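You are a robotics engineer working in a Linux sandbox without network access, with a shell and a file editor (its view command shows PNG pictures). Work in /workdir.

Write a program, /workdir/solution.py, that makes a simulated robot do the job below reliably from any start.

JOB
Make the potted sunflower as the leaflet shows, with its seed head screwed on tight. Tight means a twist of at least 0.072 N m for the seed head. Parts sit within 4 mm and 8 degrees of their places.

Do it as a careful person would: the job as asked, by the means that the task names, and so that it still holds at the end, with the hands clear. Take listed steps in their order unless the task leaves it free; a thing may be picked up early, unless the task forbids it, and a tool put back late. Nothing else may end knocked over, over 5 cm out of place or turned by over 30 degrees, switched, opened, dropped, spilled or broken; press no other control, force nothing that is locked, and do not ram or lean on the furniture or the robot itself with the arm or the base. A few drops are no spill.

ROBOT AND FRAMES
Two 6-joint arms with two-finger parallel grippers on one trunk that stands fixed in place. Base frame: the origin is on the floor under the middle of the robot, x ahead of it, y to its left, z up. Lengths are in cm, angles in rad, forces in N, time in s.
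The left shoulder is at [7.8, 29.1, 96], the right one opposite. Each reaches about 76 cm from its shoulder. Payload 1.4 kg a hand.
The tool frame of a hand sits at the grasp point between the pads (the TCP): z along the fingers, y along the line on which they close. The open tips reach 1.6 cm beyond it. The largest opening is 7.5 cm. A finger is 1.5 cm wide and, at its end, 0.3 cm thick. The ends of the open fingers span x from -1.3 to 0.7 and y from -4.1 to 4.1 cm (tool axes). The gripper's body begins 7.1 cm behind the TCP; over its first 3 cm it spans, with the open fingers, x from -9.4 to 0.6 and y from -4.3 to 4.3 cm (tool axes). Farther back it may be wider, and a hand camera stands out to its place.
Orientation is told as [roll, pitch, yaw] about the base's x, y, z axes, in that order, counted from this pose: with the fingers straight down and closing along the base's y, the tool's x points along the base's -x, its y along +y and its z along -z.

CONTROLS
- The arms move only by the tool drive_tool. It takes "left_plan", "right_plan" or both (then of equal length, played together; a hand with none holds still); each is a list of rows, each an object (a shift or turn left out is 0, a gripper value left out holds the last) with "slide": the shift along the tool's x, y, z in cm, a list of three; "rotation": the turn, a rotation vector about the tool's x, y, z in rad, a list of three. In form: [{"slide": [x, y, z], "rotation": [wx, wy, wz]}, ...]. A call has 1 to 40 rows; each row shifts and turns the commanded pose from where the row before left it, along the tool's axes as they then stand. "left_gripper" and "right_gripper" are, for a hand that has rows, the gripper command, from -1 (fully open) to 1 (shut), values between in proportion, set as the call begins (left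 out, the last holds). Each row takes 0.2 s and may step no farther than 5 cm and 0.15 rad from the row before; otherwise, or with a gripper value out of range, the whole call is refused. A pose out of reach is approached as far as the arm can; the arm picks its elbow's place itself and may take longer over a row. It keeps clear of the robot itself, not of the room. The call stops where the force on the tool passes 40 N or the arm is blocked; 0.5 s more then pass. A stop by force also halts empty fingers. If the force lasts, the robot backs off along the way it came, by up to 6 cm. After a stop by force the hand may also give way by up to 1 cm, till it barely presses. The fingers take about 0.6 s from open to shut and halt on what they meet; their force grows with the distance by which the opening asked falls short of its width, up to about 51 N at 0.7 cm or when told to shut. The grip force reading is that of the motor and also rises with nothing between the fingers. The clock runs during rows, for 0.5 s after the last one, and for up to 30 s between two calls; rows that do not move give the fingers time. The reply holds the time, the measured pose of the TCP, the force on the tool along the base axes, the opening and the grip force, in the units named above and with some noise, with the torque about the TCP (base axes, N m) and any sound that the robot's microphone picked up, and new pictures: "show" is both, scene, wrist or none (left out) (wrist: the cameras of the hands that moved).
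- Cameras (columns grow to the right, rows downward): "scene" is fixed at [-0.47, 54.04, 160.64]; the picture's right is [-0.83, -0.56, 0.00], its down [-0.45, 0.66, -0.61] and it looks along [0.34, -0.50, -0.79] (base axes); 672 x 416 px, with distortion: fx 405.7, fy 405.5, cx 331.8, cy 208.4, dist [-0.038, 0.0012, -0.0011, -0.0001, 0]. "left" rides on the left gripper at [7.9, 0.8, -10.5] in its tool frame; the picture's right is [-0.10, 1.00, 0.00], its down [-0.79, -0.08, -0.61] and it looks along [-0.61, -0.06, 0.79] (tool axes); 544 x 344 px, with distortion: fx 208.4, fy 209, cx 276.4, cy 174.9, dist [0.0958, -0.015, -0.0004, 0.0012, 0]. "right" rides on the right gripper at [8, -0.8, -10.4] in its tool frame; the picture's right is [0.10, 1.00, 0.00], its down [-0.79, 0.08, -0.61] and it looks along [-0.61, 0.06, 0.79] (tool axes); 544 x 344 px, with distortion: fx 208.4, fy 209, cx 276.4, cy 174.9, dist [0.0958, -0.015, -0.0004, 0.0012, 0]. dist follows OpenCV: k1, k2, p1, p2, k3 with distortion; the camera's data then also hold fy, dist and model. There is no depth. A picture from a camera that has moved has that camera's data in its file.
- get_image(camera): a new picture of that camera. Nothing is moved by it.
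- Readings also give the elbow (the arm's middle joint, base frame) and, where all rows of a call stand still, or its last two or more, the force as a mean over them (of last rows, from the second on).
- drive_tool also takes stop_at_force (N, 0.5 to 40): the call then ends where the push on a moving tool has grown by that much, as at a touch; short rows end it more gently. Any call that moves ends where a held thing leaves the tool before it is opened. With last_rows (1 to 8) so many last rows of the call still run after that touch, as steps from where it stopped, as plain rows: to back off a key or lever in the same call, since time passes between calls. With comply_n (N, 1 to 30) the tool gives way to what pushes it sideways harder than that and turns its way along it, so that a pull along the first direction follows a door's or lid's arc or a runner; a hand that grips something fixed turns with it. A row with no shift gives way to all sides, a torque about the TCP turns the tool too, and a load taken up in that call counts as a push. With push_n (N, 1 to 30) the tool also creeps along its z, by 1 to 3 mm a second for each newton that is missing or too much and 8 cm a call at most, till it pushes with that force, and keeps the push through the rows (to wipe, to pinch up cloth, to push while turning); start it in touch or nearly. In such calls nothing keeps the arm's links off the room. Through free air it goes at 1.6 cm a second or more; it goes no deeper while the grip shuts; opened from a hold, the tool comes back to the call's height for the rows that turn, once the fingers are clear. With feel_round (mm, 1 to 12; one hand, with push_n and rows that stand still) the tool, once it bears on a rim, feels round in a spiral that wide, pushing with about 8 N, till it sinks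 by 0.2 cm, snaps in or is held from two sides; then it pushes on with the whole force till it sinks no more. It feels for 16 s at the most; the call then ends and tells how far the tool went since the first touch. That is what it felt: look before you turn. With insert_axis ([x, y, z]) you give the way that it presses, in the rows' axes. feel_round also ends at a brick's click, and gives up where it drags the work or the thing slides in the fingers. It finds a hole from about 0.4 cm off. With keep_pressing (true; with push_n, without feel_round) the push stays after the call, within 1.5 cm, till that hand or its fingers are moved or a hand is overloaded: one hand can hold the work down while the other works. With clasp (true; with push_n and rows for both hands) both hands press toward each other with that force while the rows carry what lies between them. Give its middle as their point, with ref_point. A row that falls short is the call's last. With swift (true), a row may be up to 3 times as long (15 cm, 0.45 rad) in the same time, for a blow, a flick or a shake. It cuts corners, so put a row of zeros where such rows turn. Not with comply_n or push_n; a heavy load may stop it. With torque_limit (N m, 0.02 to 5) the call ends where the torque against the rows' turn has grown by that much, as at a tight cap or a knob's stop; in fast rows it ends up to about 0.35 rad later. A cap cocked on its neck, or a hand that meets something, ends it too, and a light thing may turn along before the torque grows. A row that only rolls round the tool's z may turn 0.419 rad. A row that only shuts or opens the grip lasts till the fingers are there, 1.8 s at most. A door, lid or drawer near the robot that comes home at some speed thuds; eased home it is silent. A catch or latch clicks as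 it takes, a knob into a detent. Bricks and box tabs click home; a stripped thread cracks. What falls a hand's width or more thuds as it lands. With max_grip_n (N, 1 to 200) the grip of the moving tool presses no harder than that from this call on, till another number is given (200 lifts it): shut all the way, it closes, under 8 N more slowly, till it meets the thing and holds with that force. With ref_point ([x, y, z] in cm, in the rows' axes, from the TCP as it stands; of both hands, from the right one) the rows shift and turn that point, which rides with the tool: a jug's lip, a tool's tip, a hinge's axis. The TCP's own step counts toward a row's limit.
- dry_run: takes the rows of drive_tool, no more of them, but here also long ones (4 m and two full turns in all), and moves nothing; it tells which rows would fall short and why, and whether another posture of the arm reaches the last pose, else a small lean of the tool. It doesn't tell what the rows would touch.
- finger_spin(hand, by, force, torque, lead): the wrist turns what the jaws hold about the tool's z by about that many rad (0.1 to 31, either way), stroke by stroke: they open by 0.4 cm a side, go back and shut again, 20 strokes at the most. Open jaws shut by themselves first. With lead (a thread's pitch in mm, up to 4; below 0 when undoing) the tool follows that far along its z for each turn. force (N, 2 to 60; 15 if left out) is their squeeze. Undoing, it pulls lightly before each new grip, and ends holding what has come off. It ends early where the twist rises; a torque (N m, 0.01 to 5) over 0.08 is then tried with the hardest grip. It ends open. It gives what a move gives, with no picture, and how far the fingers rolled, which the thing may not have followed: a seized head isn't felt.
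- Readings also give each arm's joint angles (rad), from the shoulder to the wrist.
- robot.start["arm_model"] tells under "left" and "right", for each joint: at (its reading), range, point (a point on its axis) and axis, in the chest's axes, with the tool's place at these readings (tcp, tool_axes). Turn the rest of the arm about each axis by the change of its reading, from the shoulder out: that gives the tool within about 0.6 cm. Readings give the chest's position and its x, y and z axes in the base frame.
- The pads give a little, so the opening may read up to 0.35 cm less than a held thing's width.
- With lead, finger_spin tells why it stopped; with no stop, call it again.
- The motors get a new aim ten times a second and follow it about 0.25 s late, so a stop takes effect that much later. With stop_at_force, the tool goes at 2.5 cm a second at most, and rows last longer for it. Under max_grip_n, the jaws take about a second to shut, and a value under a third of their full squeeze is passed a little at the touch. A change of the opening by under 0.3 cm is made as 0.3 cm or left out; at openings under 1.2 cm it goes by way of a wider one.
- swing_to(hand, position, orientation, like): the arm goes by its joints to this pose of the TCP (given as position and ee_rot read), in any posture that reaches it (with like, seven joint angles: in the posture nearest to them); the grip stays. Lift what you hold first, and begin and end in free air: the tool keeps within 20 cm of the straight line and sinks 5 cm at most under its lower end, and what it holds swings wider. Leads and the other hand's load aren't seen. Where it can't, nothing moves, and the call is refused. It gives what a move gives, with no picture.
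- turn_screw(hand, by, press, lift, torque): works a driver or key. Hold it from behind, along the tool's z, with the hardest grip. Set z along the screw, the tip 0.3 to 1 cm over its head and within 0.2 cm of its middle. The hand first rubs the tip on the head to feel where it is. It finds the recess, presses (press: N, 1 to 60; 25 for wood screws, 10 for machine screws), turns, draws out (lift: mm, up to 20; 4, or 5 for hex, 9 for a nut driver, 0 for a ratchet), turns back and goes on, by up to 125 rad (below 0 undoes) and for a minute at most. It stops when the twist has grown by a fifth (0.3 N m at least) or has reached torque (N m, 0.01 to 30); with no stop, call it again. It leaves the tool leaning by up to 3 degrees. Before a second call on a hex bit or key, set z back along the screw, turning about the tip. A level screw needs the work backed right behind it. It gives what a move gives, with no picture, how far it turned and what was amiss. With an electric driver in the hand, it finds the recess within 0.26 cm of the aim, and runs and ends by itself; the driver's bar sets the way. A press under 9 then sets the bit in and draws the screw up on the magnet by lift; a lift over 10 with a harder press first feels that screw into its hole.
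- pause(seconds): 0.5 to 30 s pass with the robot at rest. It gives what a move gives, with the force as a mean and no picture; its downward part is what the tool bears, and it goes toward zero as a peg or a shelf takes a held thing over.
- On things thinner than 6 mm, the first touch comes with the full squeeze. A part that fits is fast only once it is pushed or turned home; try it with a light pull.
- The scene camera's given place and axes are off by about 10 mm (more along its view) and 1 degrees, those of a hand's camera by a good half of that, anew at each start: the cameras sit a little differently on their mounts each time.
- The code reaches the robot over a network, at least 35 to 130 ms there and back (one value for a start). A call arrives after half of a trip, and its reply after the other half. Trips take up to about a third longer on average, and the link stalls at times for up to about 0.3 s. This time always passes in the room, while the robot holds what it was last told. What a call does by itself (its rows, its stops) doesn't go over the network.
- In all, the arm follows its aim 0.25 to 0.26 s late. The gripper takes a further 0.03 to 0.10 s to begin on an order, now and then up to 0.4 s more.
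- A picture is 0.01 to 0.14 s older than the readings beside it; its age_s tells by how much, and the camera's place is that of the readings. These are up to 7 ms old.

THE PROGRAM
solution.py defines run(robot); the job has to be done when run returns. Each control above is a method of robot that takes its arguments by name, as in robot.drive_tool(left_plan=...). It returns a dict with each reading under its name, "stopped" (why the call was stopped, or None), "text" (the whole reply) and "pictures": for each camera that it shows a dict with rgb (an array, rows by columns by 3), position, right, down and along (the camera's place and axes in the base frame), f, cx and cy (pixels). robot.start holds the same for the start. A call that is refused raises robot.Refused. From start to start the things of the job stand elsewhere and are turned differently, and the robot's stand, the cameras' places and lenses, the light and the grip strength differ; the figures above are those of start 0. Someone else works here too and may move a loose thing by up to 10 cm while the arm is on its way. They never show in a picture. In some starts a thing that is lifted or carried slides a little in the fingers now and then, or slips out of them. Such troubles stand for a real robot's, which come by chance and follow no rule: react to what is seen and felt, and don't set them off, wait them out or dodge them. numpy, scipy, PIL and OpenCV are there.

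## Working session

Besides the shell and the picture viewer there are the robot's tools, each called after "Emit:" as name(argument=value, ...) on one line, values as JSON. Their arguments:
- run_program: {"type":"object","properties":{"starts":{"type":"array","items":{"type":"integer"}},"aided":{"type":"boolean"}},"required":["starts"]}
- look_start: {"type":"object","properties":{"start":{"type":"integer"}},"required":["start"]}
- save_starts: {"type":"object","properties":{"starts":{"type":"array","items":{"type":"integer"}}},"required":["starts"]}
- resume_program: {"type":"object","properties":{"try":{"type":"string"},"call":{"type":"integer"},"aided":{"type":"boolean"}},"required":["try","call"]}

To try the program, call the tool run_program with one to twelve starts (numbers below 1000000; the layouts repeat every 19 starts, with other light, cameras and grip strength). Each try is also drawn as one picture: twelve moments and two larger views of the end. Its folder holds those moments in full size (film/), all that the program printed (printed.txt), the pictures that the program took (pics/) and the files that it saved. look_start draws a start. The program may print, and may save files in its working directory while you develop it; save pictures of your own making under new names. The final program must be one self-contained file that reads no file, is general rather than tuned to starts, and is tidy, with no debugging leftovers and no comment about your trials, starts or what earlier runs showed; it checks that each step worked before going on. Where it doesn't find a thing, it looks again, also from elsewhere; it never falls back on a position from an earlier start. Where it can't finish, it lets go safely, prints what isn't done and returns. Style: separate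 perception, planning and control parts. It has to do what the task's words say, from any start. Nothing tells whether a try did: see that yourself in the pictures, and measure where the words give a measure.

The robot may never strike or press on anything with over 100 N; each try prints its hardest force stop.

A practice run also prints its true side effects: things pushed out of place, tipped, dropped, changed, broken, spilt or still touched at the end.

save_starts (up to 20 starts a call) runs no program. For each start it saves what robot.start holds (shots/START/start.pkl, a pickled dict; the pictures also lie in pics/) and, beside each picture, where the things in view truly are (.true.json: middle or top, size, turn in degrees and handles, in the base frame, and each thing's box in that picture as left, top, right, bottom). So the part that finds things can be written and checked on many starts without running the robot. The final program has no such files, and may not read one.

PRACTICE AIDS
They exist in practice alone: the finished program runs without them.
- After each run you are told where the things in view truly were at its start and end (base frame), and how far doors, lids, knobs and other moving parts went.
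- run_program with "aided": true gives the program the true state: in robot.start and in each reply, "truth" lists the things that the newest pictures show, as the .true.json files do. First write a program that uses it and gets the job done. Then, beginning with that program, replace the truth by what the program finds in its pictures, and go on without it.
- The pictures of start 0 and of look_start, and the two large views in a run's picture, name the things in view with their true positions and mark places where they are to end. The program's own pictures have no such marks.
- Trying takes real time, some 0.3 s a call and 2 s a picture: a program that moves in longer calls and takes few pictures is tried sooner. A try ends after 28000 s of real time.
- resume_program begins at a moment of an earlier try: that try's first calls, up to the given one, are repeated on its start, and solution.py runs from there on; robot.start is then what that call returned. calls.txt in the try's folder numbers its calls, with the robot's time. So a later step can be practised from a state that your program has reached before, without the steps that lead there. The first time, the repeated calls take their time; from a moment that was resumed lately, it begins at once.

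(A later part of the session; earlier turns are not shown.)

```bash
cd /workdir/dev; cat p6_plan.py
```

```text
# =============================================================================== planning

FINGER_CORNER = np.array([0.6, 0.0, 1.6])  # the lowest point of a finger that is lifted forward
STEM_SEAT = 5.6                            # height of the planted stem's foot over the table
# the parts in the leaflet's order, with the heights of their seats on the stem
SEATS = {STEM: 0.0, LEAVES: STEM_FLANGE, CALYX: STEM_SHOULDER, LARGE_RING: STEM_SHOULDER + 1.2,
         SMALL_RING: STEM_SHOULDER + 2.7, SEED_HEAD: STEM_SHOULDER + 4.2}
THREAD_START = 19.1                        # where the seed head comes to rest before it is turned
PINCHES = ((1.0, 0.95), (1.0, 0.85), (1.0, 1.05), (0.85, 0.95), (0.85, 1.1), (0.7, 1.1))  # slant, pitch
PLATFORM = (upright([2.0, 0.0, 79.0]), (15.5, 46.0), 0.0, 7.5)


def hand_spheres(opening):
    """Spheres (x, y, z, radius) that fill the hand, in the tool frame."""
    finger = np.array([[0.0, 0.1, 0.8, 0.6], [-0.8, 0.2, -0.6, 1.3], [-0.4, 0.6, -2.6, 1.2],
                       [-2.8, 0.3, -2.8, 1.4], [-0.7, 1.2, -4.8, 1.6], [-3.8, 0.6, -4.8, 1.6],
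                       [-7.4, 1.0, -6.6, 1.8]]) + [0, opening / 2, 0, 0]
    palm = [[x, y, -8.8, 2.2] for x in (-1.3, -4.4, -7.5) for y in (-2.8, 0, 2.8)]
    rest = [[-4.4, 0, -12.5, 3.6], [-4.4, 0, -17, 4.8], [4, 0, -11.5, 1.8], [8, 0, -11.2, 2.1]]
    return np.vstack([finger, finger * [1, -1, 1, 1], palm, rest])


def blocks_of(kind, pose):
    """Upright rounded blocks (pose, half sizes, corner radius, height) that hold a thing."""
    if kind is POT:
        return [(pose, (0, 0), 5.0, 6.7), (shifted(pose, 6.7 * UP), (0, 0), 5.72, POT_HEIGHT - 6.7)]
    if kind is STEM:
        return [(pose, (0, 0), 0.8, STEM_SHOULDER), (pose, (0, 0), 0.3, STEM_LENGTH)]
    x, y, z = np.abs(np.vstack(kind.pieces)).max(0)
    return [(pose, (x - y, 0), y, z)] if kind is LEAVES else [(pose, (0, 0), x, z)]


def gaps(spheres, blocks):
    """The least distance from each set of spheres, of shape (..., count, 4), to any block."""
    least = np.inf
    for pose, halves, radius, height in blocks:
        local = apply(inverse(pose), spheres[..., :3])
        side = length(np.maximum(np.abs(local[..., :2]) - halves, 0)) - radius - 1e-3
        end = np.abs(local[..., 2] - height / 2) - height / 2
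        distance = np.hypot(np.maximum(side, 0), np.maximum(end, 0)) + np.minimum(np.maximum(side, end), 0)
        least = np.minimum(least, np.min(distance - spheres[..., 3], -1))
    return least


def grip_frame(kind, heading, pitch):
    """The pose, in a part's own frame, of a hand that grips it from this heading."""
    tool = hand_frame(0.0, heading, pitch)
    behind = 0.25 if kind in (STEM, SEED_HEAD) else 0.12
    return shifted(tool, kind.grip * UP - behind * level(heading) - apply(tool, FINGER_CORNER))


def backed_off(kind, pose, grip, distance):
    """The hand's pose on its way in to a grip: the stem is met from the side, the others from above."""
    way = level(yaw_of(grip)) if kind is STEM else UP
    return pose @ shifted(grip, distance * way)


def pinch_frame(side, height, slant, pitch):
    """The pose, from the pot's foot, of shut fingers whose tips touch it behind its middle, too low to tip it."""
    tool = hand_frame(0.0, -side * slant, pitch, -side * 1.0)
    return shifted(tool, 5.0 * level(side * (1.7 - 0.7 * slant)) + height * UP - apply(tool, [0, 0, 1.6]))


def station(arm, reach, azimuth, height, pitch, swivel):
    """Joint angles for a place given from the arm's base; azimuth and swivel count toward the middle."""
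    point = arm.base + reach * level(-arm.side * azimuth)
    return arm.joints_for(hand_frame([*point[:2], height], -arm.side * (azimuth + swivel), pitch))


def yaw_of(pose):
    return heading_of(pose[..., :3, 0])


class Scene:
    """What is known of the things: where they were last seen, and which a hand holds."""

    def __init__(self):
        self.boards = []
        self.fixtures = [PLATFORM, (upright([50.0, 0.0, TABLE - 5]), (80.0, 90.0), 0.0, 5.0)]
        self.seen = {}   # kind: Sighting
        self.held = {}   # arm: (kind, its pose in the tool frame)
        self.built = []  # the parts that are in their places

    def plant(self, pot, touched):
        """Guesses for the pot and the parts in it, which a touch may have moved a little, and who rides on whom."""
        stand = upright([*self.seen[POT].point[:2], TABLE], yaw_of(self.seen[POT].pose))
        things, riders = {pot: Sighting(stand, doubt(0.08, 0.02, 0.002, 0.02))}, []
        for kind in self.built:
            if kind is STEM:
                pose = frame(self.seen[STEM].pose[:3, :3], stand[:3, 3] + STEM_SEAT * UP)
                things[STEM] = Sighting(pose, doubt(0.08, 0.03, 0.03 if touched else 0.008, 0.005))
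                continue
            on_stem = inverse(self.seen[STEM].pose) @ self.seen[kind].pose
            if touched:
                on_stem = upright((on_stem[2, 3] if kind is SEED_HEAD else SEATS[kind]) * UP, yaw_of(on_stem))
            spread = doubt(0.04, 0.1, 0.025, 0.15) if touched else doubt(0.02, 0.04, 0.01, 0.03)
            things[kind] = Sighting(things[STEM].pose @ on_stem, spread)
            riders.append((kind, STEM))
        return things, riders

    def mate(self, kind):
        """The frame in which a part's seat is given: the stem's, or for the stem that of its seat in the pot."""
        if kind is STEM:
            return upright(self.seen[POT].point + STEM_SEAT * UP, yaw_of(self.seen[POT].pose))
        return self.seen[STEM].pose

    def over_seat(self, kind, pose):
        """How far a part at this pose is above its seat; infinite if it is not on the plant's axis."""
        point = apply(inverse(self.mate(kind)), pose[:3, 3])
        return point[2] - SEATS[kind] if length(point[:2]) < 0.6 else np.inf

    def carried(self, arm):
        return arm.pose @ self.held[arm][1]

    def keep_off_leaflet(self):
        """The leaflet leans back from just behind the pot; that room is never entered."""
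        pot = self.seen[POT].point
        self.fixtures += [(upright(pot + [19 + 0.33 * height, 0, height]), (10.0, 19.0), 0.0, 4.0)
                          for height in range(0, 24, 4)]

    def blocks(self, ignoring=()):
        boards = [(pose, (13.5, 9.5), 0.0, BOARD_THICKNESS) for pose in self.boards]
        return self.fixtures + boards + [block for kind, thing in self.seen.items() if kind not in ignoring
                                         for block in blocks_of(kind, thing.pose)]


class Planner:
    """Chooses poses and routes that are in reach and clear of the things and of the other arm."""

    def __init__(self, body, scene):
        self.body, self.scene = body, scene
        self.home = {arm: station(arm, 21, -0.15, 102, 0.3, 0.0) for arm in body.arms}

    def spheres(self, arm, q, opening=None, loaded=True):
        """Spheres that fill the arm, the hand and what it holds, at these joint angles."""
        local = hand_spheres(arm.opening if opening is None else opening)
        if loaded and arm in self.scene.held:
            kind, pose = self.scene.held[arm]
            corners = np.vstack(kind.pieces)
            axis = np.outer(np.linspace(0, STEM_LENGTH if kind is STEM else kind.height, 14), UP)
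            points = apply(pose, np.vstack([corners[::len(corners) // 29], axis]))
            local = np.vstack([local, np.c_[points, np.full(len(points), 0.4)]])
        pivots = arm.pivots_at(q)
        links = [pivots[..., joint, :] + share * (pivots[..., joint - 1, :] - pivots[..., joint, :])
                 for joint, share in ((4, 0), (3, 0), (3, 0.25), (3, 0.5), (3, 0.75), (2, 0), (2, 0.3))]
        centres = np.concatenate([apply(arm.pose_at(q), local[:, :3]), np.stack(links, -2)], -2)
        radii = np.broadcast_to(np.r_[local[:, 3], [5.5] * len(links)], centres.shape[:-1])
        return np.concatenate([centres, radii[..., None]], -1)

    def clearance(self, arm, q, ignoring=(), opening=None, other_q=None, loaded=True):
        """The arm's least distance from the things and the other arm, for each row of q."""
        own = self.spheres(arm, q, opening, loaded)
        other = self.body.other(arm)
        theirs = self.spheres(other, other.q if other_q is None else other_q).reshape(-1, 4)
        apart = (cdist(own[..., :3].reshape(-1, 3), theirs[:, :3]) - theirs[:, 3]).min(1)
        apart = apart.reshape(own.shape[:-1]) - own[..., 3]
        return np.minimum(gaps(own, self.scene.blocks(ignoring)), apart.min(-1) - 1.0)

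    def rate(self, arm, poses, ignoring=(), **options):
        """Joint angles for poses, their clearance (below 0 if out of reach) and the joints' spare travel."""
        seed = np.zeros(poses.shape[:-2] + (6,)) + [0, 0.5, 1.4, 1.0, 1.57, 0]
        seed[..., 0] = arm.heading_to(poses[..., :3, 3])
        q, arrived = arm.solve(poses, seed)
        room = np.full(arrived.shape, -9.0)
        if arrived.any():
            room[arrived] = self.clearance(arm, q[arrived], ignoring, **options)
        spare = np.minimum(q - arm.chain.low, arm.chain.high - q) - JOINT_MARGIN
        return q, room, spare.min(-1)

    def route(self, arm, goal, ignoring=()):
        """Waypoints of joint angles to goal: straight there, or by way of poses higher up and farther back."""
        ends = np.array([arm.q, goal])
        tight = np.minimum(self.clearance(arm, ends, ignoring), 2.5)
        tips = arm.pose_at(ends)[:, :3, 3]

        def legs(starts, stops):
            """For each leg: its length, plus a price for coming near things."""
            q = np.linspace(starts, stops, 16, axis=1)
            points = arm.pose_at(q)[..., :3, 3]
            wanted = np.minimum(2.5, np.min(tight + 0.2 * length(points[..., None, :] - tips), -1))
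            short = np.max(wanted - self.clearance(arm, q, ignoring), -1).clip(0)
            return length(np.diff(points, axis=1)).sum(-1) + 8 * length(stops - starts) + 40 * short, short

        price, short = legs(ends[:1], ends[1:])
        if short[0] < 0.25:
            return [goal]
        options = [(price[0], short[0], [goal])]
        vias = []
        for q, pose in zip(ends, arm.pose_at(ends)):
            back = -level(arm.heading_to(pose[:3, 3]))
            shifts = [rise * UP + retreat * back for rise, retreat in
                      ((5, 0), (12, 0), (2, 7), (8, 8), (18, 6), (8, 16), (22, 16), (0, 13))]
            vias.append(arm.solve(np.array([shifted(pose, shift) for shift in shifts]), q)[0])
        first, last = np.vstack([ends[:1], vias[0]]), np.vstack([ends[1:], vias[1]])
        out, home = legs(ends[[0] * len(first)], first), legs(last, ends[[1] * len(last)])
        for i, via in enumerate(first):
            if out[1][i] < 1.5:
                across = legs(np.tile(via, (len(last), 1)), last)
                options += [(out[0][i] + across[0][j] + home[0][j], max(out[1][i], across[1][j], home[1][j]),
                             [via, last[j], goal]) for j in range(len(last))]
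        _, short, waypoints = min(options, key=lambda option: option[0])
        if short > 1.8:
            raise Trouble(f"there is no clear way for the {arm.name} arm")
        return waypoints

    def camera_poses(self, arm, point, azimuths, distances, elevations, sides, rises):
        """Tool poses whose camera has point that far to the side of, and above, the middle of its view."""
        poses = []
        for azimuth, distance, elevation, side, rise in product(azimuths, distances, elevations, sides, rises):
            pose = hand_frame(0.0, azimuth + side, 0.914 - elevation - rise)
            camera = point + distance * (np.sin(elevation) * UP - np.cos(elevation) * level(azimuth))
            poses.append(shifted(pose, camera - apply(pose, inverse(arm.grip)[:3, 3])))
        return np.array(poses)

    def best(self, arm, poses, merits, ignoring=(), least_room=1.0, **options):
        """The joint angles of the pose with the most merit and room, or None."""
        q, room, spare = self.rate(arm, poses, ignoring, **options)
        score = np.where(room > least_room, merits + 0.3 * np.minimum(room, 3) + 2 * np.minimum(spare, 0.15), -np.inf)
        return q[np.argmax(score)] if np.isfinite(score.max()) else None

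    def overlook(self, arm, point, distance):
        """Joint angles that look down on point from about this distance, with shut fingers out of the way."""
        azimuths = arm.heading_to(point) + np.linspace(-0.9, 0.9, 7)
        poses = self.camera_poses(arm, point, azimuths, distance * np.array([1, 1.2, 1.5]), (0.6, 0.8, 1.0),
                                  (0,), (-0.35,))
        sight = apply(poses, inverse(arm.grip)[None, :3, 3])[:, 0] - point
        return self.best(arm, poses, 2 * unit(sight)[:, 2] - 3 * length(sight) / distance, least_room=2.0)

    def watch(self, arm, point, elevation, holder_q):
        """Joint angles from which this arm sees point from the side of the other one, clear of its holder_q."""
        across = unit((self.body.other(arm).camera_at(holder_q[0])[:3, 3] - point) * [1, 1, 0])
        azimuths = arm.heading_to(point) + np.linspace(-0.6, 0.9, 7) * -arm.side
        poses = self.camera_poses(arm, point, azimuths, (16, 18, 21, 25, 30), elevation + np.array([-0.15, 0, 0.15]),
                                  (-0.45, 0.45), (-0.15,))
        sight = apply(poses, inverse(arm.grip)[None, :3, 3])[:, 0] - point
        apart = angle_between(sight * [1, 1, 0], across)
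        merits = 4 * np.sin(apart) - 0.2 * length(sight) - 2 * np.abs(np.arcsin(unit(sight)[:, 2]) - elevation)
        return self.best(arm, poses, merits, least_room=2.0, other_q=holder_q, opening=0.0)

    def work_spot(self):
        """A free place between the boards where both arms reach over the top of the stem."""
        pot = self.scene.seen[POT].point
        corners = [apply(pose, box((-13.5, 13.5), (-9.5, 9.5), (0,))) for pose in self.scene.boards]
        front = np.mean([np.sort(points[:, 0])[:2].mean() for points in corners])
        spots = np.vstack([pot, [[x, y, TABLE] for x in np.arange(max(front + 3.5, 34), pot[0] - 2)
                                 for y in pot[1] + np.arange(-10, 11) if abs(y - pot[1]) < 0.6 * (pot[0] - x)]
                           or np.zeros((0, 3))])
        track = np.linspace(np.tile(pot, (len(spots), 1)), spots, 8, axis=1) + 0.8 * UP
        blocks = self.scene.blocks([POT])[len(self.scene.fixtures):]
        room = gaps(np.concatenate([track, np.full(track.shape[:2] + (1,), 4.6)], -1)[:, 1:], blocks)
        reach = np.max([length((spots - arm.base)[:, :2]) for arm in self.body.arms], 0)
        cost = np.maximum(reach, 46) + 0.15 * length(spots - pot) + 1.5 * np.maximum(3 - room, 0)
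        cost[1:] += np.where(room[1:] < 0.7, np.inf, 2.0)
        return spots[np.argmin(cost)]

    def pull(self):
        """The shift that brings the pot toward its work spot, and each hand's pinch on it."""
        pot = self.scene.seen[POT].point
        whole = (self.work_spot() - pot) * [1, 1, 0]
        for share in (1.0, 0.75, 0.5):
            pinches = {}
            for arm, height, (slant, pitch) in product(self.body.arms, (2.8, 3.7), PINCHES):
                pinch = pinch_frame(arm.side, height, slant, pitch)
                track = [shifted(pinch, pot + part * share * whole + [0, arm.side * out, 0])
                         for part, out in product(np.linspace(0, 1, 5), (0, 2.2))]
                if arm not in pinches and self.rate(arm, np.array(track), [POT], opening=0.0)[1].min() > 0.8:
                    pinches[arm] = pinch
            if len(pinches) == 2:
                return share * whole, pinches
        return np.zeros(3), {}

    def rate_tracks(self, arm, tracks, ignoring, **options):
        """The merit of each track of tool poses: roomy, far from the joints' ends and straight ahead."""
        _, room, spare = self.rate(arm, tracks, ignoring, **options)
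        room, spare, first = room.min(-1), spare.min(-1), tracks[..., 0, :, :]
        askew = wrap(yaw_of(first) + np.pi - arm.heading_to(first[..., :3, 3]))
        stretch = np.maximum(length(first[..., :2, 3] - arm.base[:2]) - 47, 0)
        merits = np.minimum(room, 1.5) + 4 * np.minimum(spare, 0.2) - askew ** 2 - 0.02 * stretch ** 2
        return np.where(room > 0.1, merits, -np.inf)

    def carrying(self, arm, grip, points, yaws, ignoring):
        """The yaw at which a part held with this grip is best carried upright through points, and its merit."""
        tracks = np.array([[upright(point, yaw) @ grip for point in points] for yaw in yaws])
        merits = self.rate_tracks(arm, tracks, ignoring, loaded=False, opening=3.0)
        return yaws[np.argmax(merits)], merits.max()

    def sweep(self, arm, grip, centre):
        """The yaws, clockwise, through which a hand with this grip can turn a part that stands at centre."""
        yaws = arm.heading_to(centre) - yaw_of(grip) - np.pi + np.arange(0.9, -0.91, -0.1)
        poses = np.array([upright(centre, yaw) @ grip for yaw in yaws])
        _, room, spare = self.rate(arm, poses, SEATS, loaded=False, opening=6.0,
                                   other_q=self.home[self.body.other(arm)])
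        return yaws[(room > 0.5) & (spare > 0.03)]

    def grips(self, kind, pitches, ignoring):
        """All ways (merit, arm, grip) to take a part from where it was seen, the best first."""
        pose, ways = self.scene.seen[kind].pose, []
        for arm in self.body.arms:
            headings = arm.heading_to(pose[:3, 3]) - yaw_of(pose) + np.linspace(-1.4, 1.4, 15)
            grips = np.array([grip_frame(kind, heading, pitch) for heading in headings for pitch in pitches])
            tracks = np.array([[pose @ grip, backed_off(kind, pose, grip, 4.5), shifted(pose @ grip, 4 * UP)]
                               for grip in grips])
            merits = self.rate_tracks(arm, tracks, ignoring, opening=2 * kind.radius + 1.4)
            merits -= 1.5 * np.tile(pitches, len(headings))
            ways += [(merit, arm, grip) for merit, grip in zip(merits, grips) if np.isfinite(merit)]
        return sorted(ways, key=lambda way: -way[0])
```

```bash
cd /workdir/dev; cat p5_control.py
```

```text
# ================================================================================ control

FULL_OPENING = 7.5
DEAD_BAND = np.array([0.008, 0.018, 0.015, 0.012, 0.01, 0.01])    # friction lag of each joint
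PLAY = np.array([0.0025, 0.0, 0.0, 0.0, 0.001, 0.001])             # half the slack of each gear
SAG = np.array([0.0, 0.005, 0.0, 0.018, 0.018, 0.0]) / 30          # bend for each cm of lever
JOINT_MARGIN = np.array([0.05, 0.05, 0.25, 0.045, 0.05, 0.05])
SHOULDER, WRIST = 1, [3, 4]


class Slipped(Trouble):
    """What a hand held has left its fingers."""


class Arm:
    """One arm: its readings, its calibration and the aim that its motors were last given."""

    def __init__(self, start, name):
        self.name = name
        self.side = 1 if name == "left" else -1
        self.chain = Chain(start, name)
        self.base = self.chain.points[0]
        self.way = np.zeros(6)           # the way each joint was last driven
        self.read(start)
        self.aim = self.q.copy()
        self.bias = np.zeros(6)          # aim minus angle, friction aside
        self.stand = np.eye(4)           # where the arm truly stands, from where it should
        self.offsets = np.zeros(6)       # true joint angles minus their readings
        self.given_mount = inverse(self.chain.forward(self.q)) @ camera_frame(start["pictures"][name])
        self.mount = self.given_mount    # the camera, from the end of the chain
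        self.grip = inverse(self.mount)  # the point between the pads, from the camera
        self.drift = np.eye(4)           # what the other arm's pictures add to this one's place
        self.errors = None               # the calibration that these stem from
        self.held_width = None

    def read(self, reply):
        """Takes in a reply; the finely read tool pose sharpens the rounded joint angles."""
        q = np.array(reply[self.name + "_joint angles"])[Chain.JOINTS]
        axes = Rotation.from_euler("xyz", reply[self.name + "_ee_rot"]).as_matrix() @ FINGERS_DOWN
        miss, jacobian = self.chain.linearised(q, frame(axes, reply[self.name + "_position"]))
        weight = np.array([100, 100, 100, 2000, 2000, 2000.0])
        system = np.vstack([jacobian * weight[:, None], 1000 * np.eye(6)])
        self.q = q + np.linalg.lstsq(system, np.r_[miss * weight, np.zeros(6)], rcond=None)[0] - self.way * PLAY
        self.opening = reply[self.name + "_grip_width"]
        self.force = np.array(reply.get(self.name + "_mean force", reply[self.name + "_ft_force"]))
        self.moment = np.array(reply[self.name + "_moment"])

    def unread_turn(self, q):
        """How far the joints stand beyond their readings: offsets, and the bend under the hand's weight."""
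        tool, points, axes = self.chain.links(q)
        levers = (tool @ [-4, 0, -9, 1])[..., None, :3] - points
        return self.offsets + SAG * np.sum(np.cross(UP, levers) * axes, -1)

    def camera_at(self, q):
        return self.drift @ self.stand @ self.chain.forward(q + self.unread_turn(q)) @ self.mount

    def pivots_at(self, q):
        return apply(self.stand, self.chain.links(q + self.offsets)[1])

    def levers(self, point):
        """How fast each joint moves a point that the hand carries."""
        return np.cross(self.chain.links(self.q + self.offsets)[2], point - self.pivots_at(self.q))

    def pose_at(self, q):
        return self.camera_at(q) @ self.grip

    @property
    def pose(self):
        return self.pose_at(self.q)

    def heading_to(self, point):
        return heading_of(np.asarray(point) - self.base)

    def solve(self, poses, seed=None):
        """Joint readings that put the fingers at these poses, and which poses are in reach."""
        goal = inverse(self.drift @ self.stand) @ poses @ inverse(self.mount @ self.grip)
        seed = self.q if seed is None else seed
        shift = self.unread_turn(seed)
        q, arrived = self.chain.solve(goal, seed + shift, self.chain.low + JOINT_MARGIN + shift,
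                                      self.chain.high - JOINT_MARGIN + shift)
        return q - self.unread_turn(q - shift), arrived

    def joints_for(self, poses):
        q, arrived = self.solve(poses)
        if not np.all(arrived):
            raise Trouble(f"a pose is out of the {self.name} arm's reach")
        return q

    def aims_for(self, path):
        """Motor aims that lead each joint by its friction lag along a path of joint angles."""
        aims, at, aim = [], self.q.copy(), self.aim.copy()
        for q in path:
            moves = np.abs(q - at) > np.where(np.sign(q - at) == self.way, 0.001, 0.003)
            reverses = moves & (np.sign(q - at) != self.way)
            self.way = np.where(moves, np.sign(q - at), self.way)
            if not aims and reverses.any():
                aims.append(np.where(reverses, at + 0.7 * self.way * DEAD_BAND + self.bias, aim))
            aim = np.where(moves, q + self.way * DEAD_BAND + self.bias, aim)
            at = np.where(moves, q, at)
            aims.append(aim)
        return aims

    def rows_for(self, aims):
        """drive_tool rows that take the motors' aim through these joint angles."""
        poses = self.chain.forward(np.array([self.aim, *aims]))
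        self.aim = np.array(aims[-1])
        return [{"slide": step[:3, 3].tolist(), "rotation": turn_vector(step[:3, :3]).tolist()}
                for step in inverse(poses[:-1]) @ poses[1:]]

    def within_row_limits(self, aims):
        """The same aims, with more put between those that lie too far apart for one row."""
        corners = np.array([self.aim, *aims])
        poses = self.chain.forward(corners)
        steps = inverse(poses[:-1]) @ poses[1:]
        size = np.maximum(length(steps[:, :3, 3]) / 4.6, length(turn_vector(steps[:, :3, :3])) / 0.14)
        return [a + (b - a) * k / (count + 1) for a, b, count in zip(corners, corners[1:], size.astype(int))
                for k in range(1, count + 2)]

    def learn_lag(self):
        """After a move through free air, what a joint falls short by is added to its next aim."""
        seen = self.aim - self.q - self.way * DEAD_BAND
        if np.abs(seen).max() > 0.055:
            self.aim = self.q + self.way * DEAD_BAND + self.bias
        else:
            gain = np.where(np.abs(seen - self.bias) > 0.012, 0.9, 0.4) * np.abs(self.way)
            self.bias = np.clip(self.bias + gain * (seen - self.bias), -0.03, 0.03)

    @property
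    def at_ease(self):
        """The aim at which friction holds every joint where it is."""
        return self.q + self.bias


class Body:
    """Sends the calls to the robot and keeps both arms up to date."""

    def __init__(self, robot):
        self.robot = robot
        self.left, self.right = Arm(robot.start, "left"), Arm(robot.start, "right")
        self.arms = (self.left, self.right)

    def other(self, arm):
        return self.right if arm is self.left else self.left

    def play(self, aims, rest=1, **options):
        """Plays lists of motor aims together, one row an aim; tells whether all rows were run."""
        aims = {arm: arm.within_row_limits(some) for arm, some in aims.items()}
        count = max(map(len, aims.values())) + rest
        aims = {arm: some + [some[-1]] * (count - len(some)) for arm, some in aims.items()}
        for first in range(0, count, 40):
            plans = {arm.name + "_plan": arm.rows_for(some[first:first + 40]) for arm, some in aims.items()}
            reply = self.robot.drive_tool(**plans, **options)
            for arm in self.arms:
                arm.read(reply)
            for arm in aims if reply["stopped"] else ():
                arm.aim = arm.q.copy()
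            for arm in self.arms:
                if arm.held_width is not None and (arm.opening < arm.held_width - 0.4
                                                   or "left the tool" in reply["text"]):
                    arm.held_width = None
                    raise Slipped(f"a part slipped out of the {arm.name} hand")
            if reply["stopped"] or "out of reach" in reply["text"]:
                return False
        return True

    def drive(self, paths, free=True, **options):
        """Follows paths of joint angles; a move through free air also teaches the joints' lag."""
        done = self.play({arm: arm.aims_for(path) for arm, path in paths.items()}, **options)
        if done and free:
            for arm in paths:
                arm.learn_lag()
        return done

    def travel(self, routes, speed=3.0):
        """Moves by the joints through waypoints of joint angles, easing in and out."""
        paths = {}
        for arm, route in routes.items():
            corners = np.array([arm.q, *route])
            dense = np.vstack([np.linspace(a, b, 20, endpoint=False) for a, b in zip(corners, corners[1:])]
                              + [corners[-1]])
            steps = inverse(arm.chain.forward(dense[:-1])) @ arm.chain.forward(dense[1:])
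            cost = np.maximum(length(steps[:, :3, 3]), 30 * length(turn_vector(steps[:, :3, :3])))
            along = np.r_[0, np.cumsum(cost + 1e-9)]
            count = int(np.ceil(1.5 * along[-1] / speed)) + 1
            share = np.arange(1, count + 1) / count
            share -= 0.6 * np.sin(2 * np.pi * share) / (2 * np.pi)
            paths[arm] = np.transpose([np.interp(share * along[-1], along, joint) for joint in dense.T])
        return self.drive(paths)

    def slide(self, arm, goal, speed=1.0, **options):
        """Moves the fingers in a straight line to goal."""
        return self.drive({arm: arm.joints_for(between(arm.pose, goal, speed))}, **options)

    def trim(self, arm, point, shift, within, tries=8):
        """Moves a point that the hand carries by a small level shift.

        Only the two wrist joints move.  They stick and slip, so each try backs them off, the way
        that lifts the point, and lets them run up to the mark again.
        """
        carried, goal = apply(inverse(arm.pose), point), point + shift
        lead, way, still = np.zeros(6), np.zeros(6), arm.at_ease
        way[WRIST] = -np.sign(arm.levers(point)[WRIST, 2] + 1e-9)
        for attempt in range(tries):
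            point = apply(arm.pose, carried)
            if length((goal - point)[:2]) < within * (1 + 0.12 * attempt):
                break
            levers, turns = arm.levers(point), np.zeros(6)
            turns[WRIST] = np.linalg.solve(levers[WRIST, :2].T, (goal - point)[:2])
            moves, mark = np.abs(turns) * length(levers) > 0.5 * within, arm.q + turns
            still[WRIST] = arm.at_ease[WRIST]
            self.play({arm: [np.where(moves, mark - way * (0.012 + DEAD_BAND) + arm.bias, still),
                             np.where(moves, mark + way * DEAD_BAND + arm.bias + lead, still)]})
            lead += 0.6 * moves * (mark - arm.q)
            arm.way = np.where(moves, way, arm.way)

    @staticmethod
    def dip_drift(arm, point):
        """How far a carried point drifts sideways for each cm that the shoulder lowers it."""
        lever = arm.levers(point)[SHOULDER]
        return -lever / lever[2] * [1, 1, 0]

    def dip(self, arm, point, depth):
        """Lowers a carried point by the shoulder alone, on an arc that the other joints' friction keeps exact."""
        shoulder = np.eye(6)[SHOULDER]
        turns = np.linspace(0, -depth / arm.levers(point)[SHOULDER, 2], int(abs(depth) / 0.35) + 2)
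        way, mark = np.sign(turns[-1]), arm.q[SHOULDER] + turns[-1]
        arm.way[SHOULDER] = way
        turns[1:] += way * DEAD_BAND[SHOULDER]
        self.play({arm: list(arm.at_ease + np.outer(turns, shoulder))})
        short = way * (mark - arm.q[SHOULDER])
        if short > 0.004:
            self.play({arm: [arm.aim + way * min(short, 0.014) * shoulder]})

    def ease(self, arm):
        """Takes back whatever the arm presses with."""
        self.play({arm: [arm.at_ease]})

    def feel_twist(self, arm, readings):
        """The mean torque about the vertical with which the work pushes back, in N m."""
        twists = [arm.moment[2]]
        while len(twists) < readings:
            self.play({arm: [arm.aim]}, rest=0)
            twists.append(arm.moment[2])
        return np.mean(twists)

    def set_opening(self, openings, squeeze=200):
        commands = {arm.name + "_gripper": float(np.clip(1 - 2 * opening / FULL_OPENING, -1, 1))
                    for arm, opening in openings.items()}
        for arm in openings:
            arm.held_width = None
        self.play({arm: [arm.aim] for arm in openings}, rest=3, max_grip_n=squeeze, **commands)

    def look(self, arm):
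        """A new picture, in which both hands are marked as hiding what lies behind them."""
        view = View(self.robot.get_image(camera=arm.name)["pictures"][arm.name], arm)
        view.hide(arm.grip, fingers(arm.opening) + [PALM])
        other = self.other(arm)
        view.hide(inverse(view.camera) @ other.pose, fingers(other.opening) + HAND_BODY)
        return view
```

```bash
cd /workdir/dev; cat p0_head.py p2_shapes.py p3_vision.py
```

```text
"""Builds the potted sunflower: stem, leaf pair, calyx, large ring, small ring, seed head.

Lengths are in cm and angles in rad, in the robot's base frame.  The file's parts are geometry,
shapes, perception (pictures to poses), control (moving the arms), planning (poses that are in
reach and clear of things) and the job itself.
"""
from dataclasses import dataclass
from itertools import product

import cv2
import numpy as np
from scipy.linalg import block_diag
from scipy.spatial.distance import cdist
from scipy.spatial.transform import Rotation


class Trouble(Exception):
    """A step of the job went wrong."""


# =============================================================================== geometry

UP = np.array([0.0, 0.0, 1.0])
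FINGERS_DOWN = np.diag([-1.0, 1.0, -1.0])


def length(v):
    return np.linalg.norm(v, axis=-1)


def unit(v):
    v = np.asarray(v, float)
    return v / np.maximum(length(v), 1e-12)[..., None]


def wrap(angle, period=2 * np.pi):
    return (angle + period / 2) % period - period / 2


def level(heading):
    """The horizontal unit vector(s) with this heading."""
    return np.stack([np.cos(heading), np.sin(heading), np.zeros_like(heading)], axis=-1)


def heading_of(v):
    return np.arctan2(v[..., 1], v[..., 0])


def angle_between(a, b):
    return np.arctan2(length(np.cross(a, b)), np.sum(np.multiply(a, b), axis=-1))


def turn(vector):
    return Rotation.from_rotvec(vector).as_matrix()


def turn_vector(matrix):
    return Rotation.from_matrix(matrix.reshape(-1, 3, 3)).as_rotvec().reshape(matrix.shape[:-1])


def turn_onto(a, b):
    """The smallest rotation that takes direction a to direction b."""
    return turn(unit(np.cross(a, b)) * angle_between(a, b))


def frame(rotation=np.eye(3), origin=(0.0, 0.0, 0.0)):
    """A 4 x 4 pose from its axes and origin."""
    pose = np.eye(4)
    pose[:3, :3], pose[:3, 3] = rotation, origin
    return pose


def inverse(pose):
    return np.linalg.inv(pose)


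def apply(pose, points):
    return np.asarray(points) @ np.swapaxes(pose[..., :3, :3], -1, -2) + (
        pose[..., None, :3, 3] if pose.ndim > 2 else pose[:3, 3])


def shifted(pose, shift):
    return frame(origin=shift) @ pose


def turned_about(pose, point, rotation):
    return frame(rotation, point - rotation @ point) @ pose


def upright(point, yaw=0.0):
    return frame(turn(UP * yaw), point)


def hand_frame(point, heading, pitch, roll=0.0):
    """A tool pose whose fingers are lifted from straight down by pitch, toward heading."""
    return frame(turn(UP * heading) @ turn([0, -pitch, 0]) @ FINGERS_DOWN @ turn(UP * roll), point)


def between(a, b, step=1.0, angle_step=0.06):
    """Poses along the straight way from a to b, without a and with b."""
    swing = turn_vector(b[:3, :3] @ a[:3, :3].T)
    shift = b[:3, 3] - a[:3, 3]
    count = max(1, int(np.ceil(max(length(shift) / step, length(swing) / angle_step))))
    return np.array([frame(turn(swing * s) @ a[:3, :3], a[:3, 3] + shift * s)
                     for s in np.arange(1, count + 1) / count])


class Chain:
    """The six turning joints of one arm, as the robot's arm model gives them."""

    JOINTS = [0, 1, 3, 4, 5, 6]

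    def __init__(self, start, name):
        model = start["arm_model"][name]
        chest = frame(np.transpose(start["chest axes"]), start["chest position"])
        self.rest = np.array(model["at"])[self.JOINTS]
        self.low, self.high = np.array(model["range"])[self.JOINTS].T
        self.points = apply(chest, np.array(model["point"])[self.JOINTS])
        self.axes = unit(np.array(model["axis"])[self.JOINTS] @ chest[:3, :3].T)
        self.cross = np.cross(np.eye(3), self.axes[:, None, :])
        tool = chest @ frame(np.transpose(model["tool_axes"]), model["tcp"])
        self.tool = frame(turn(turn_vector(tool[:3, :3])), tool[:3, 3])

    def links(self, q):
        """Tool poses and the joints' points and axes for joint angles of shape (..., 6)."""
        q = np.asarray(q, float)
        pose = np.broadcast_to(np.eye(4), q.shape[:-1] + (4, 4))
        points, axes = [], []
        for j, (point, axis, cross) in enumerate(zip(self.points, self.axes, self.cross)):
            points.append(pose[..., :3, :3] @ point + pose[..., :3, 3])
            axes.append(pose[..., :3, :3] @ axis)
            angle = (q[..., j] - self.rest[j])[..., None, None]
            rotation = np.eye(3) + np.sin(angle) * cross + (1 - np.cos(angle)) * (cross @ cross)
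            joint = np.zeros(pose.shape)
            joint[..., :3, :3], joint[..., :3, 3], joint[..., 3, 3] = rotation, point - rotation @ point, 1
            pose = pose @ joint
        return pose @ self.tool, np.stack(points, -2), np.stack(axes, -2)

    def forward(self, q):
        return self.links(q)[0]

    def linearised(self, q, goal):
        """The tool's miss of goal (shift, turn) and its Jacobian."""
        pose, points, axes = self.links(q)
        tip = pose[..., :3, 3]
        swing = turn_vector(goal[..., :3, :3] @ np.swapaxes(pose[..., :3, :3], -1, -2))
        jacobian = np.concatenate([np.cross(axes, tip[..., None, :] - points), axes], -1)
        return np.concatenate([goal[..., :3, 3] - tip, swing], -1), np.swapaxes(jacobian, -1, -2)

    def solve(self, goal, seed, low, high):
        """Joint angles within low and high for poses of shape (..., 4, 4), and which arrive."""
        scale = np.array([1, 1, 1, 20, 20, 20.0])
        q = np.broadcast_to(seed, goal.shape[:-2] + (6,))
        for _ in range(40):
            miss, jacobian = self.linearised(q, goal)
            miss, jacobian = miss * scale, jacobian * scale[:, None]
            if np.all(length(miss) < 0.002):
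                break
            back = np.swapaxes(jacobian, -1, -2)
            step = np.linalg.solve(back @ jacobian + 0.3 * np.eye(6), back @ miss[..., None])[..., 0]
            step /= np.maximum(1, np.abs(step).max(-1, keepdims=True) / 0.3)
            q = np.clip(q + step, low, high)
        return q, length(miss) < 0.05


# ================================================================================= shapes
# A shape is a list of convex pieces, each given by its corner points.


def box(xs, ys, zs):
    return np.array([[x, y, z] for x in xs for y in ys for z in zs], float)


def lathed(*profile, sides=36):
    """A round piece about z from (radius, height) pairs."""
    circle = level(np.linspace(0, 2 * np.pi, sides, endpoint=False))
    return np.vstack([radius * circle + height * UP for radius, height in profile])


def petals(count, strand, *stations):
    """A ring of petals bent from a round strand; stations are (radius, half width, height)."""
    ball = strand * lathed((0.0, -1), (0.7, -0.7), (1, 0), (0.7, 0.7), (0.0, 1), sides=8)
    ribs = [np.vstack([ball + [radius, side * width, height] for side in (-1, 1)])
            for radius, width, height in stations]
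    middle = len(ribs) // 2
    halves = [np.vstack(ribs[:middle + 1]), np.vstack(ribs[middle:])]
    return [half @ turn(UP * 2 * np.pi * k / count) for k in range(count) for half in halves]


def fingers(opening):
    """Both fingers in the tool frame, from cross-sections (z, back x, front x, inner y, outer y)."""
    sections = ((1.6, 0.6, -0.69, 0.0, 0.27), (-0.8, 0.7, -2.8, 0.07, 0.59),
                (-3.6, 0.7, -5.0, 0.17, 1.66), (-5.6, 0.7, -9.0, 0.23, 2.6))
    ribs = [np.array([[back, inner, z], [back, outer, z], [front, inner, z], [front, inner + 0.25, z]])
            for z, back, front, inner, outer in sections]
    return [(np.vstack(pair) + [0, opening / 2, 0]) * [1, side, 1]
            for side in (1, -1) for pair in zip(ribs, ribs[1:])]


PALM = box((0.9, -9.4), (-7.0, 7.0), (-5.0, -7.0))
HAND_BODY = [box((0.6, -9.4), (-4.3, 4.3), (-6.0, -10.0)), box((-1.0, -8.0), (-3.5, 3.5), (-10.0, -25.0)),
             box((6.5, 9.5), (-2.0, 2.0), (-10.0, -13.0))]
# ============================================================================= perception

# hue (degrees), saturation and brightness ranges after white balance
COLOURS = {
    "terracotta": ((4, 23), (0.27, 0.8), (0.14, 2)),
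    "brown": ((0, 27), (0.2, 0.5), (0.04, 0.58)),
    "orange": ((18, 31.5), (0.63, 2), (0.15, 2)),
    "wood": ((28.5, 41), (0.3, 0.6), (0.2, 2)),
    "yellow": ((36, 52), (0.6, 2), (0.15, 2)),
    "green": ((105, 170), (0.3, 2), (0.08, 2)),
    "dark": ((-90, 400), (-1, 0.22), (-1, 0.52)),
}


def camera_frame(picture):
    axes = np.transpose([picture["right"], picture["down"], picture["along"]])
    return frame(turn(turn_vector(axes)), picture["position"])


class View:
    """A hand camera's picture with its lens and the joint readings it was taken at."""

    def __init__(self, picture, arm):
        self.arm, self.q, self.opening = arm, arm.q.copy(), arm.opening
        self.focal = np.array([picture["f"], picture.get("fy", picture["f"])])
        self.centre = np.array([picture["cx"], picture["cy"]])
        self.distortion = np.array(picture.get("dist", np.zeros(5)), float)
        rgb = np.asarray(picture["rgb"], np.float32) / 255
        top = rgb.max(-1)
        grey = rgb[(top - rgb.min(-1) < 0.2 * top) & (top > 0.1) & (top < 0.95)].mean(0)
        self.rgb = cv2.GaussianBlur(rgb * (grey[1] / grey), (0, 0), 0.6)
        self.hidden = np.zeros(top.shape, np.uint8)
        self.shares = {}

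    @property
    def camera(self):
        return self.arm.camera_at(self.q)

    def share(self, colour):
        """How well each pixel has this colour, from 0 to 1."""
        if colour not in self.shares:
            hsv = cv2.cvtColor(cv2.GaussianBlur(self.rgb, (0, 0), 0.6), cv2.COLOR_RGB2HSV)
            hsv[..., 0] = (hsv[..., 0] + 30) % 360 - 30
            low, high = np.float32(COLOURS[colour]).T
            inside = np.minimum(hsv - low, high - hsv) / np.float32([3, 0.08, 0.06])
            self.shares[colour] = np.clip(inside.min(-1) + 0.5, 0, 1)
        return self.shares[colour]

    def pixels(self, points):
        """Where points in the camera's frame show."""
        flat = points[..., :2] / np.maximum(points[..., 2:], 0.2)
        k1, k2, p1, p2, k3 = self.distortion
        x, y = np.moveaxis(np.clip(flat, -2, 2), -1, 0)
        rr = np.minimum(x * x + y * y, 3.0)
        skew = np.stack([2 * p1 * x * y + p2 * (rr + 2 * x * x), p1 * (rr + 2 * y * y) + 2 * p2 * x * y], -1)
        return (flat * (1 + rr * (k1 + rr * (k2 + rr * k3)))[..., None] + skew) * self.focal + self.centre

    def pixels_of(self, points):
        """Where points in the base frame show."""
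        return self.pixels(apply(inverse(self.camera), points))

    def prominence(self, point):
        """How large a thing at this point would show; 0 where it is hidden or out of the picture."""
        local = apply(inverse(self.camera), point + 2 * np.vstack([np.eye(3), -np.eye(3)]))
        shows = (self.sample(self.hidden, self.pixels(local), 255) < 128) & (local[:, 2] > 1)
        return np.mean(shows / length(local))

    @staticmethod
    def sample(image, pixels, outside=0.0):
        spots = np.float32(pixels).reshape(len(pixels), -1, 2)
        values = cv2.remap(image, spots, None, cv2.INTER_LINEAR, borderValue=(outside,) * 3)
        return values.reshape(pixels.shape[:-1] + image.shape[2:])

    def rims(self, placement, pieces, spacing=2.5):
        """For each convex piece: points round its outline, their pixels and outward normals."""
        rims = []
        for piece in pieces:
            local = apply(placement, piece)
            if local[:, 2].min() < 0.5:
                continue
            flat = local[:, :2] / local[:, 2:] * self.focal
            order = cv2.convexHull(np.float32(flat), returnPoints=False)[:, 0]
            order = np.r_[order, order[0]]
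            sides = np.diff(flat[order], axis=0)
            along = np.r_[0, np.cumsum(length(sides))]
            at = np.linspace(0, along[-1], int(np.clip(along[-1] / spacing, 8, 250)) + 1)
            at = (at[1:] + at[:-1]) / 2
            points = np.transpose([np.interp(at, along, axis) for axis in piece[order].T])
            normals = unit(sides[np.searchsorted(along, at) - 1]) @ [[0, -1], [1, 0]]
            rims.append((points, self.pixels(apply(placement, points)), normals))
        return rims

    def cover(self, placement, rims):
        """For each pixel, one over the distance of the nearest piece that covers it; else 0."""
        image = np.zeros(self.hidden.shape, np.float32)
        nearness = [1 / length(apply(placement, points.mean(0))) for points, _, _ in rims]
        for k in np.argsort(nearness):
            cv2.fillPoly(image, [np.int32(np.clip(rims[k][1], -9999, 9999) * 8)], nearness[k], shift=3)
        return image

    def hide(self, placement, pieces):
        cover = cv2.dilate(self.cover(placement, self.rims(placement, pieces)), np.ones((5, 5), np.uint8))
        self.hidden = self.hidden | np.uint8(255 * (cover > 0))

    def outline(self, placement, pieces):
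        """Points, pixels and normals along the pieces' joint outline, and what the pieces cover."""
        rims = self.rims(placement, pieces)
        cover = self.cover(placement, rims)
        if not rims:
            return np.zeros((0, 3)), np.zeros((0, 2)), np.zeros((0, 2)), cover
        points, pixels, normals = map(np.vstack, zip(*rims))
        covered = self.sample(np.sign(cover), pixels + 2.5 * normals, 1.0)
        free = (covered < 0.25) & (self.sample(self.hidden, pixels, 255) < 64)
        return points[free], pixels[free], normals[free], cover

    def edges(self, pixels, normals, reach, colour, kind):
        """How far along each normal the best edge of this kind lies, and how clear it is."""
        steps = np.arange(-reach - 2.5, reach + 2.6, 0.5)
        spots = pixels[:, None] + steps[:, None] * normals[:, None]
        rgb, share = self.sample(self.rgb, spots), self.sample(self.share(colour), spots)
        blocked = self.sample(self.hidden, spots, 255) > 128
        change, within, beyond = rgb[:, 3:-7] - rgb[:, 7:-3], share[:, :-10], share[:, 10:]
        strength, match = {
            "outline": (length(change), within * (1 - beyond)),
            "lighter": (np.maximum(change.sum(-1), 0) / 1.7, within),
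            "darker": (np.maximum(-change.sum(-1), 0) / 1.7, np.maximum(within, beyond)),
            "any": (length(change), 1 - within),
        }[kind]
        steps, match = steps[5:-5], match * ~(blocked[:, :-10] | blocked[:, 10:])
        before, middle, after = strength[:, :-2], strength[:, 1:-1], strength[:, 2:]
        score = np.minimum(middle, 0.15) * match[:, 1:-1] * ((middle >= before) & (middle > after))
        best = np.arange(len(pixels)), np.argmax(score / (1 + (steps[1:-1] / reach) ** 2), axis=1)
        bend = np.maximum(2 * middle[best] - before[best] - after[best], 1e-6)
        offsets = steps[1:-1][best[1]] + np.clip(0.25 * (after[best] - before[best]) / bend, -0.3, 0.3)
        return offsets, np.clip(score[best] / 0.04 - 0.3, 0, 1)


@dataclass
class Contour:
    """An edge to look for: the joint outline of convex pieces."""
    pieces: list
    colour: str
    kind: str = "outline"
    worth: float = 12.0  # as how many independent half-pixel readings it counts


def match_edges(sightings, placed, reach):
    """For each contour of each thing: the points that nothing hides, and the edges found near them."""
    outlines = [[view.outline(placement, contour.pieces) for contour in contours]
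                for (view, contours), placement in zip(sightings, placed)]
    for index, ((view, contours), placement) in enumerate(zip(sightings, placed)):
        others = [outlines[k][0][3] for k, (same, _) in enumerate(sightings) if same is view and k != index]
        screen = cv2.dilate(np.max(others, 0), np.ones((3, 3), np.uint8)) if others else 0 * outlines[index][0][3]
        for contour, (points, pixels, normals, _) in zip(contours, outlines[index]):
            if len(points):
                local = apply(placement, points)
                free = view.sample(screen, pixels) * (length(local) + 0.3) < 1
                offsets, clear = view.edges(pixels, normals, reach, contour.colour, contour.kind)
                slopes = np.sum((view.pixels(local[:, None] + 1e-4 * np.eye(3)) - pixels[:, None])
                                * normals[:, None], -1) / 1e-4
                yield index, contour, points[free], slopes[free], offsets[free], clear[free]


def fit_contours(sightings, placements, covariance, reaches, start=0.0):
    """Finds the x that lays contours on the pictures' edges, with a prior about zero.

    sightings are (view, contours) pairs, whose first contour is the thing's solid body, and
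    placements(x) gives each thing's pose in its camera.  Gives x, its covariance and, for each
    sighting, how well each visible point of the body's outline lies on an edge.
    """
    x, prior = start + np.zeros(len(covariance)), np.linalg.inv(covariance)
    for reach in reaches:
        placed = placements(x)
        changes = np.array([placements(x + 1e-5 * step) - placed for step in np.eye(len(x))]) / 1e-5
        rows = [np.zeros((0, len(x) + 4))]
        for index, contour, points, slopes, offsets, clear in match_edges(sightings, placed, reach):
            moves = changes[:, index, :3] @ np.c_[points, np.ones(len(points))].T
            weight = 4 * clear * contour.worth / max(len(clear), 2 * contour.worth)
            owner = np.full(len(clear), index if contour is sightings[index][1][0] else -1)
            rows.append(np.c_[offsets, weight, clear, owner, np.sum(moves * slopes.T, 1).T])
        rows = np.vstack(rows)
        (offsets, weight, clear, owner), slopes, step = rows[:, :4].T, rows[:, 4:], np.zeros(len(x))
        for _ in range(2):
            weighted = slopes.T * weight / (1 + ((slopes @ step - offsets) / max(0.7, reach / 3)) ** 2)
            covariance = np.linalg.inv(weighted @ slopes + prior)
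            step = covariance @ (weighted @ offsets - prior @ x)
        x = x + step
    matched = clear * (np.abs(slopes @ step - offsets) < 1.3)
    return x, covariance, [matched[owner == index] for index in range(len(sightings))]
```

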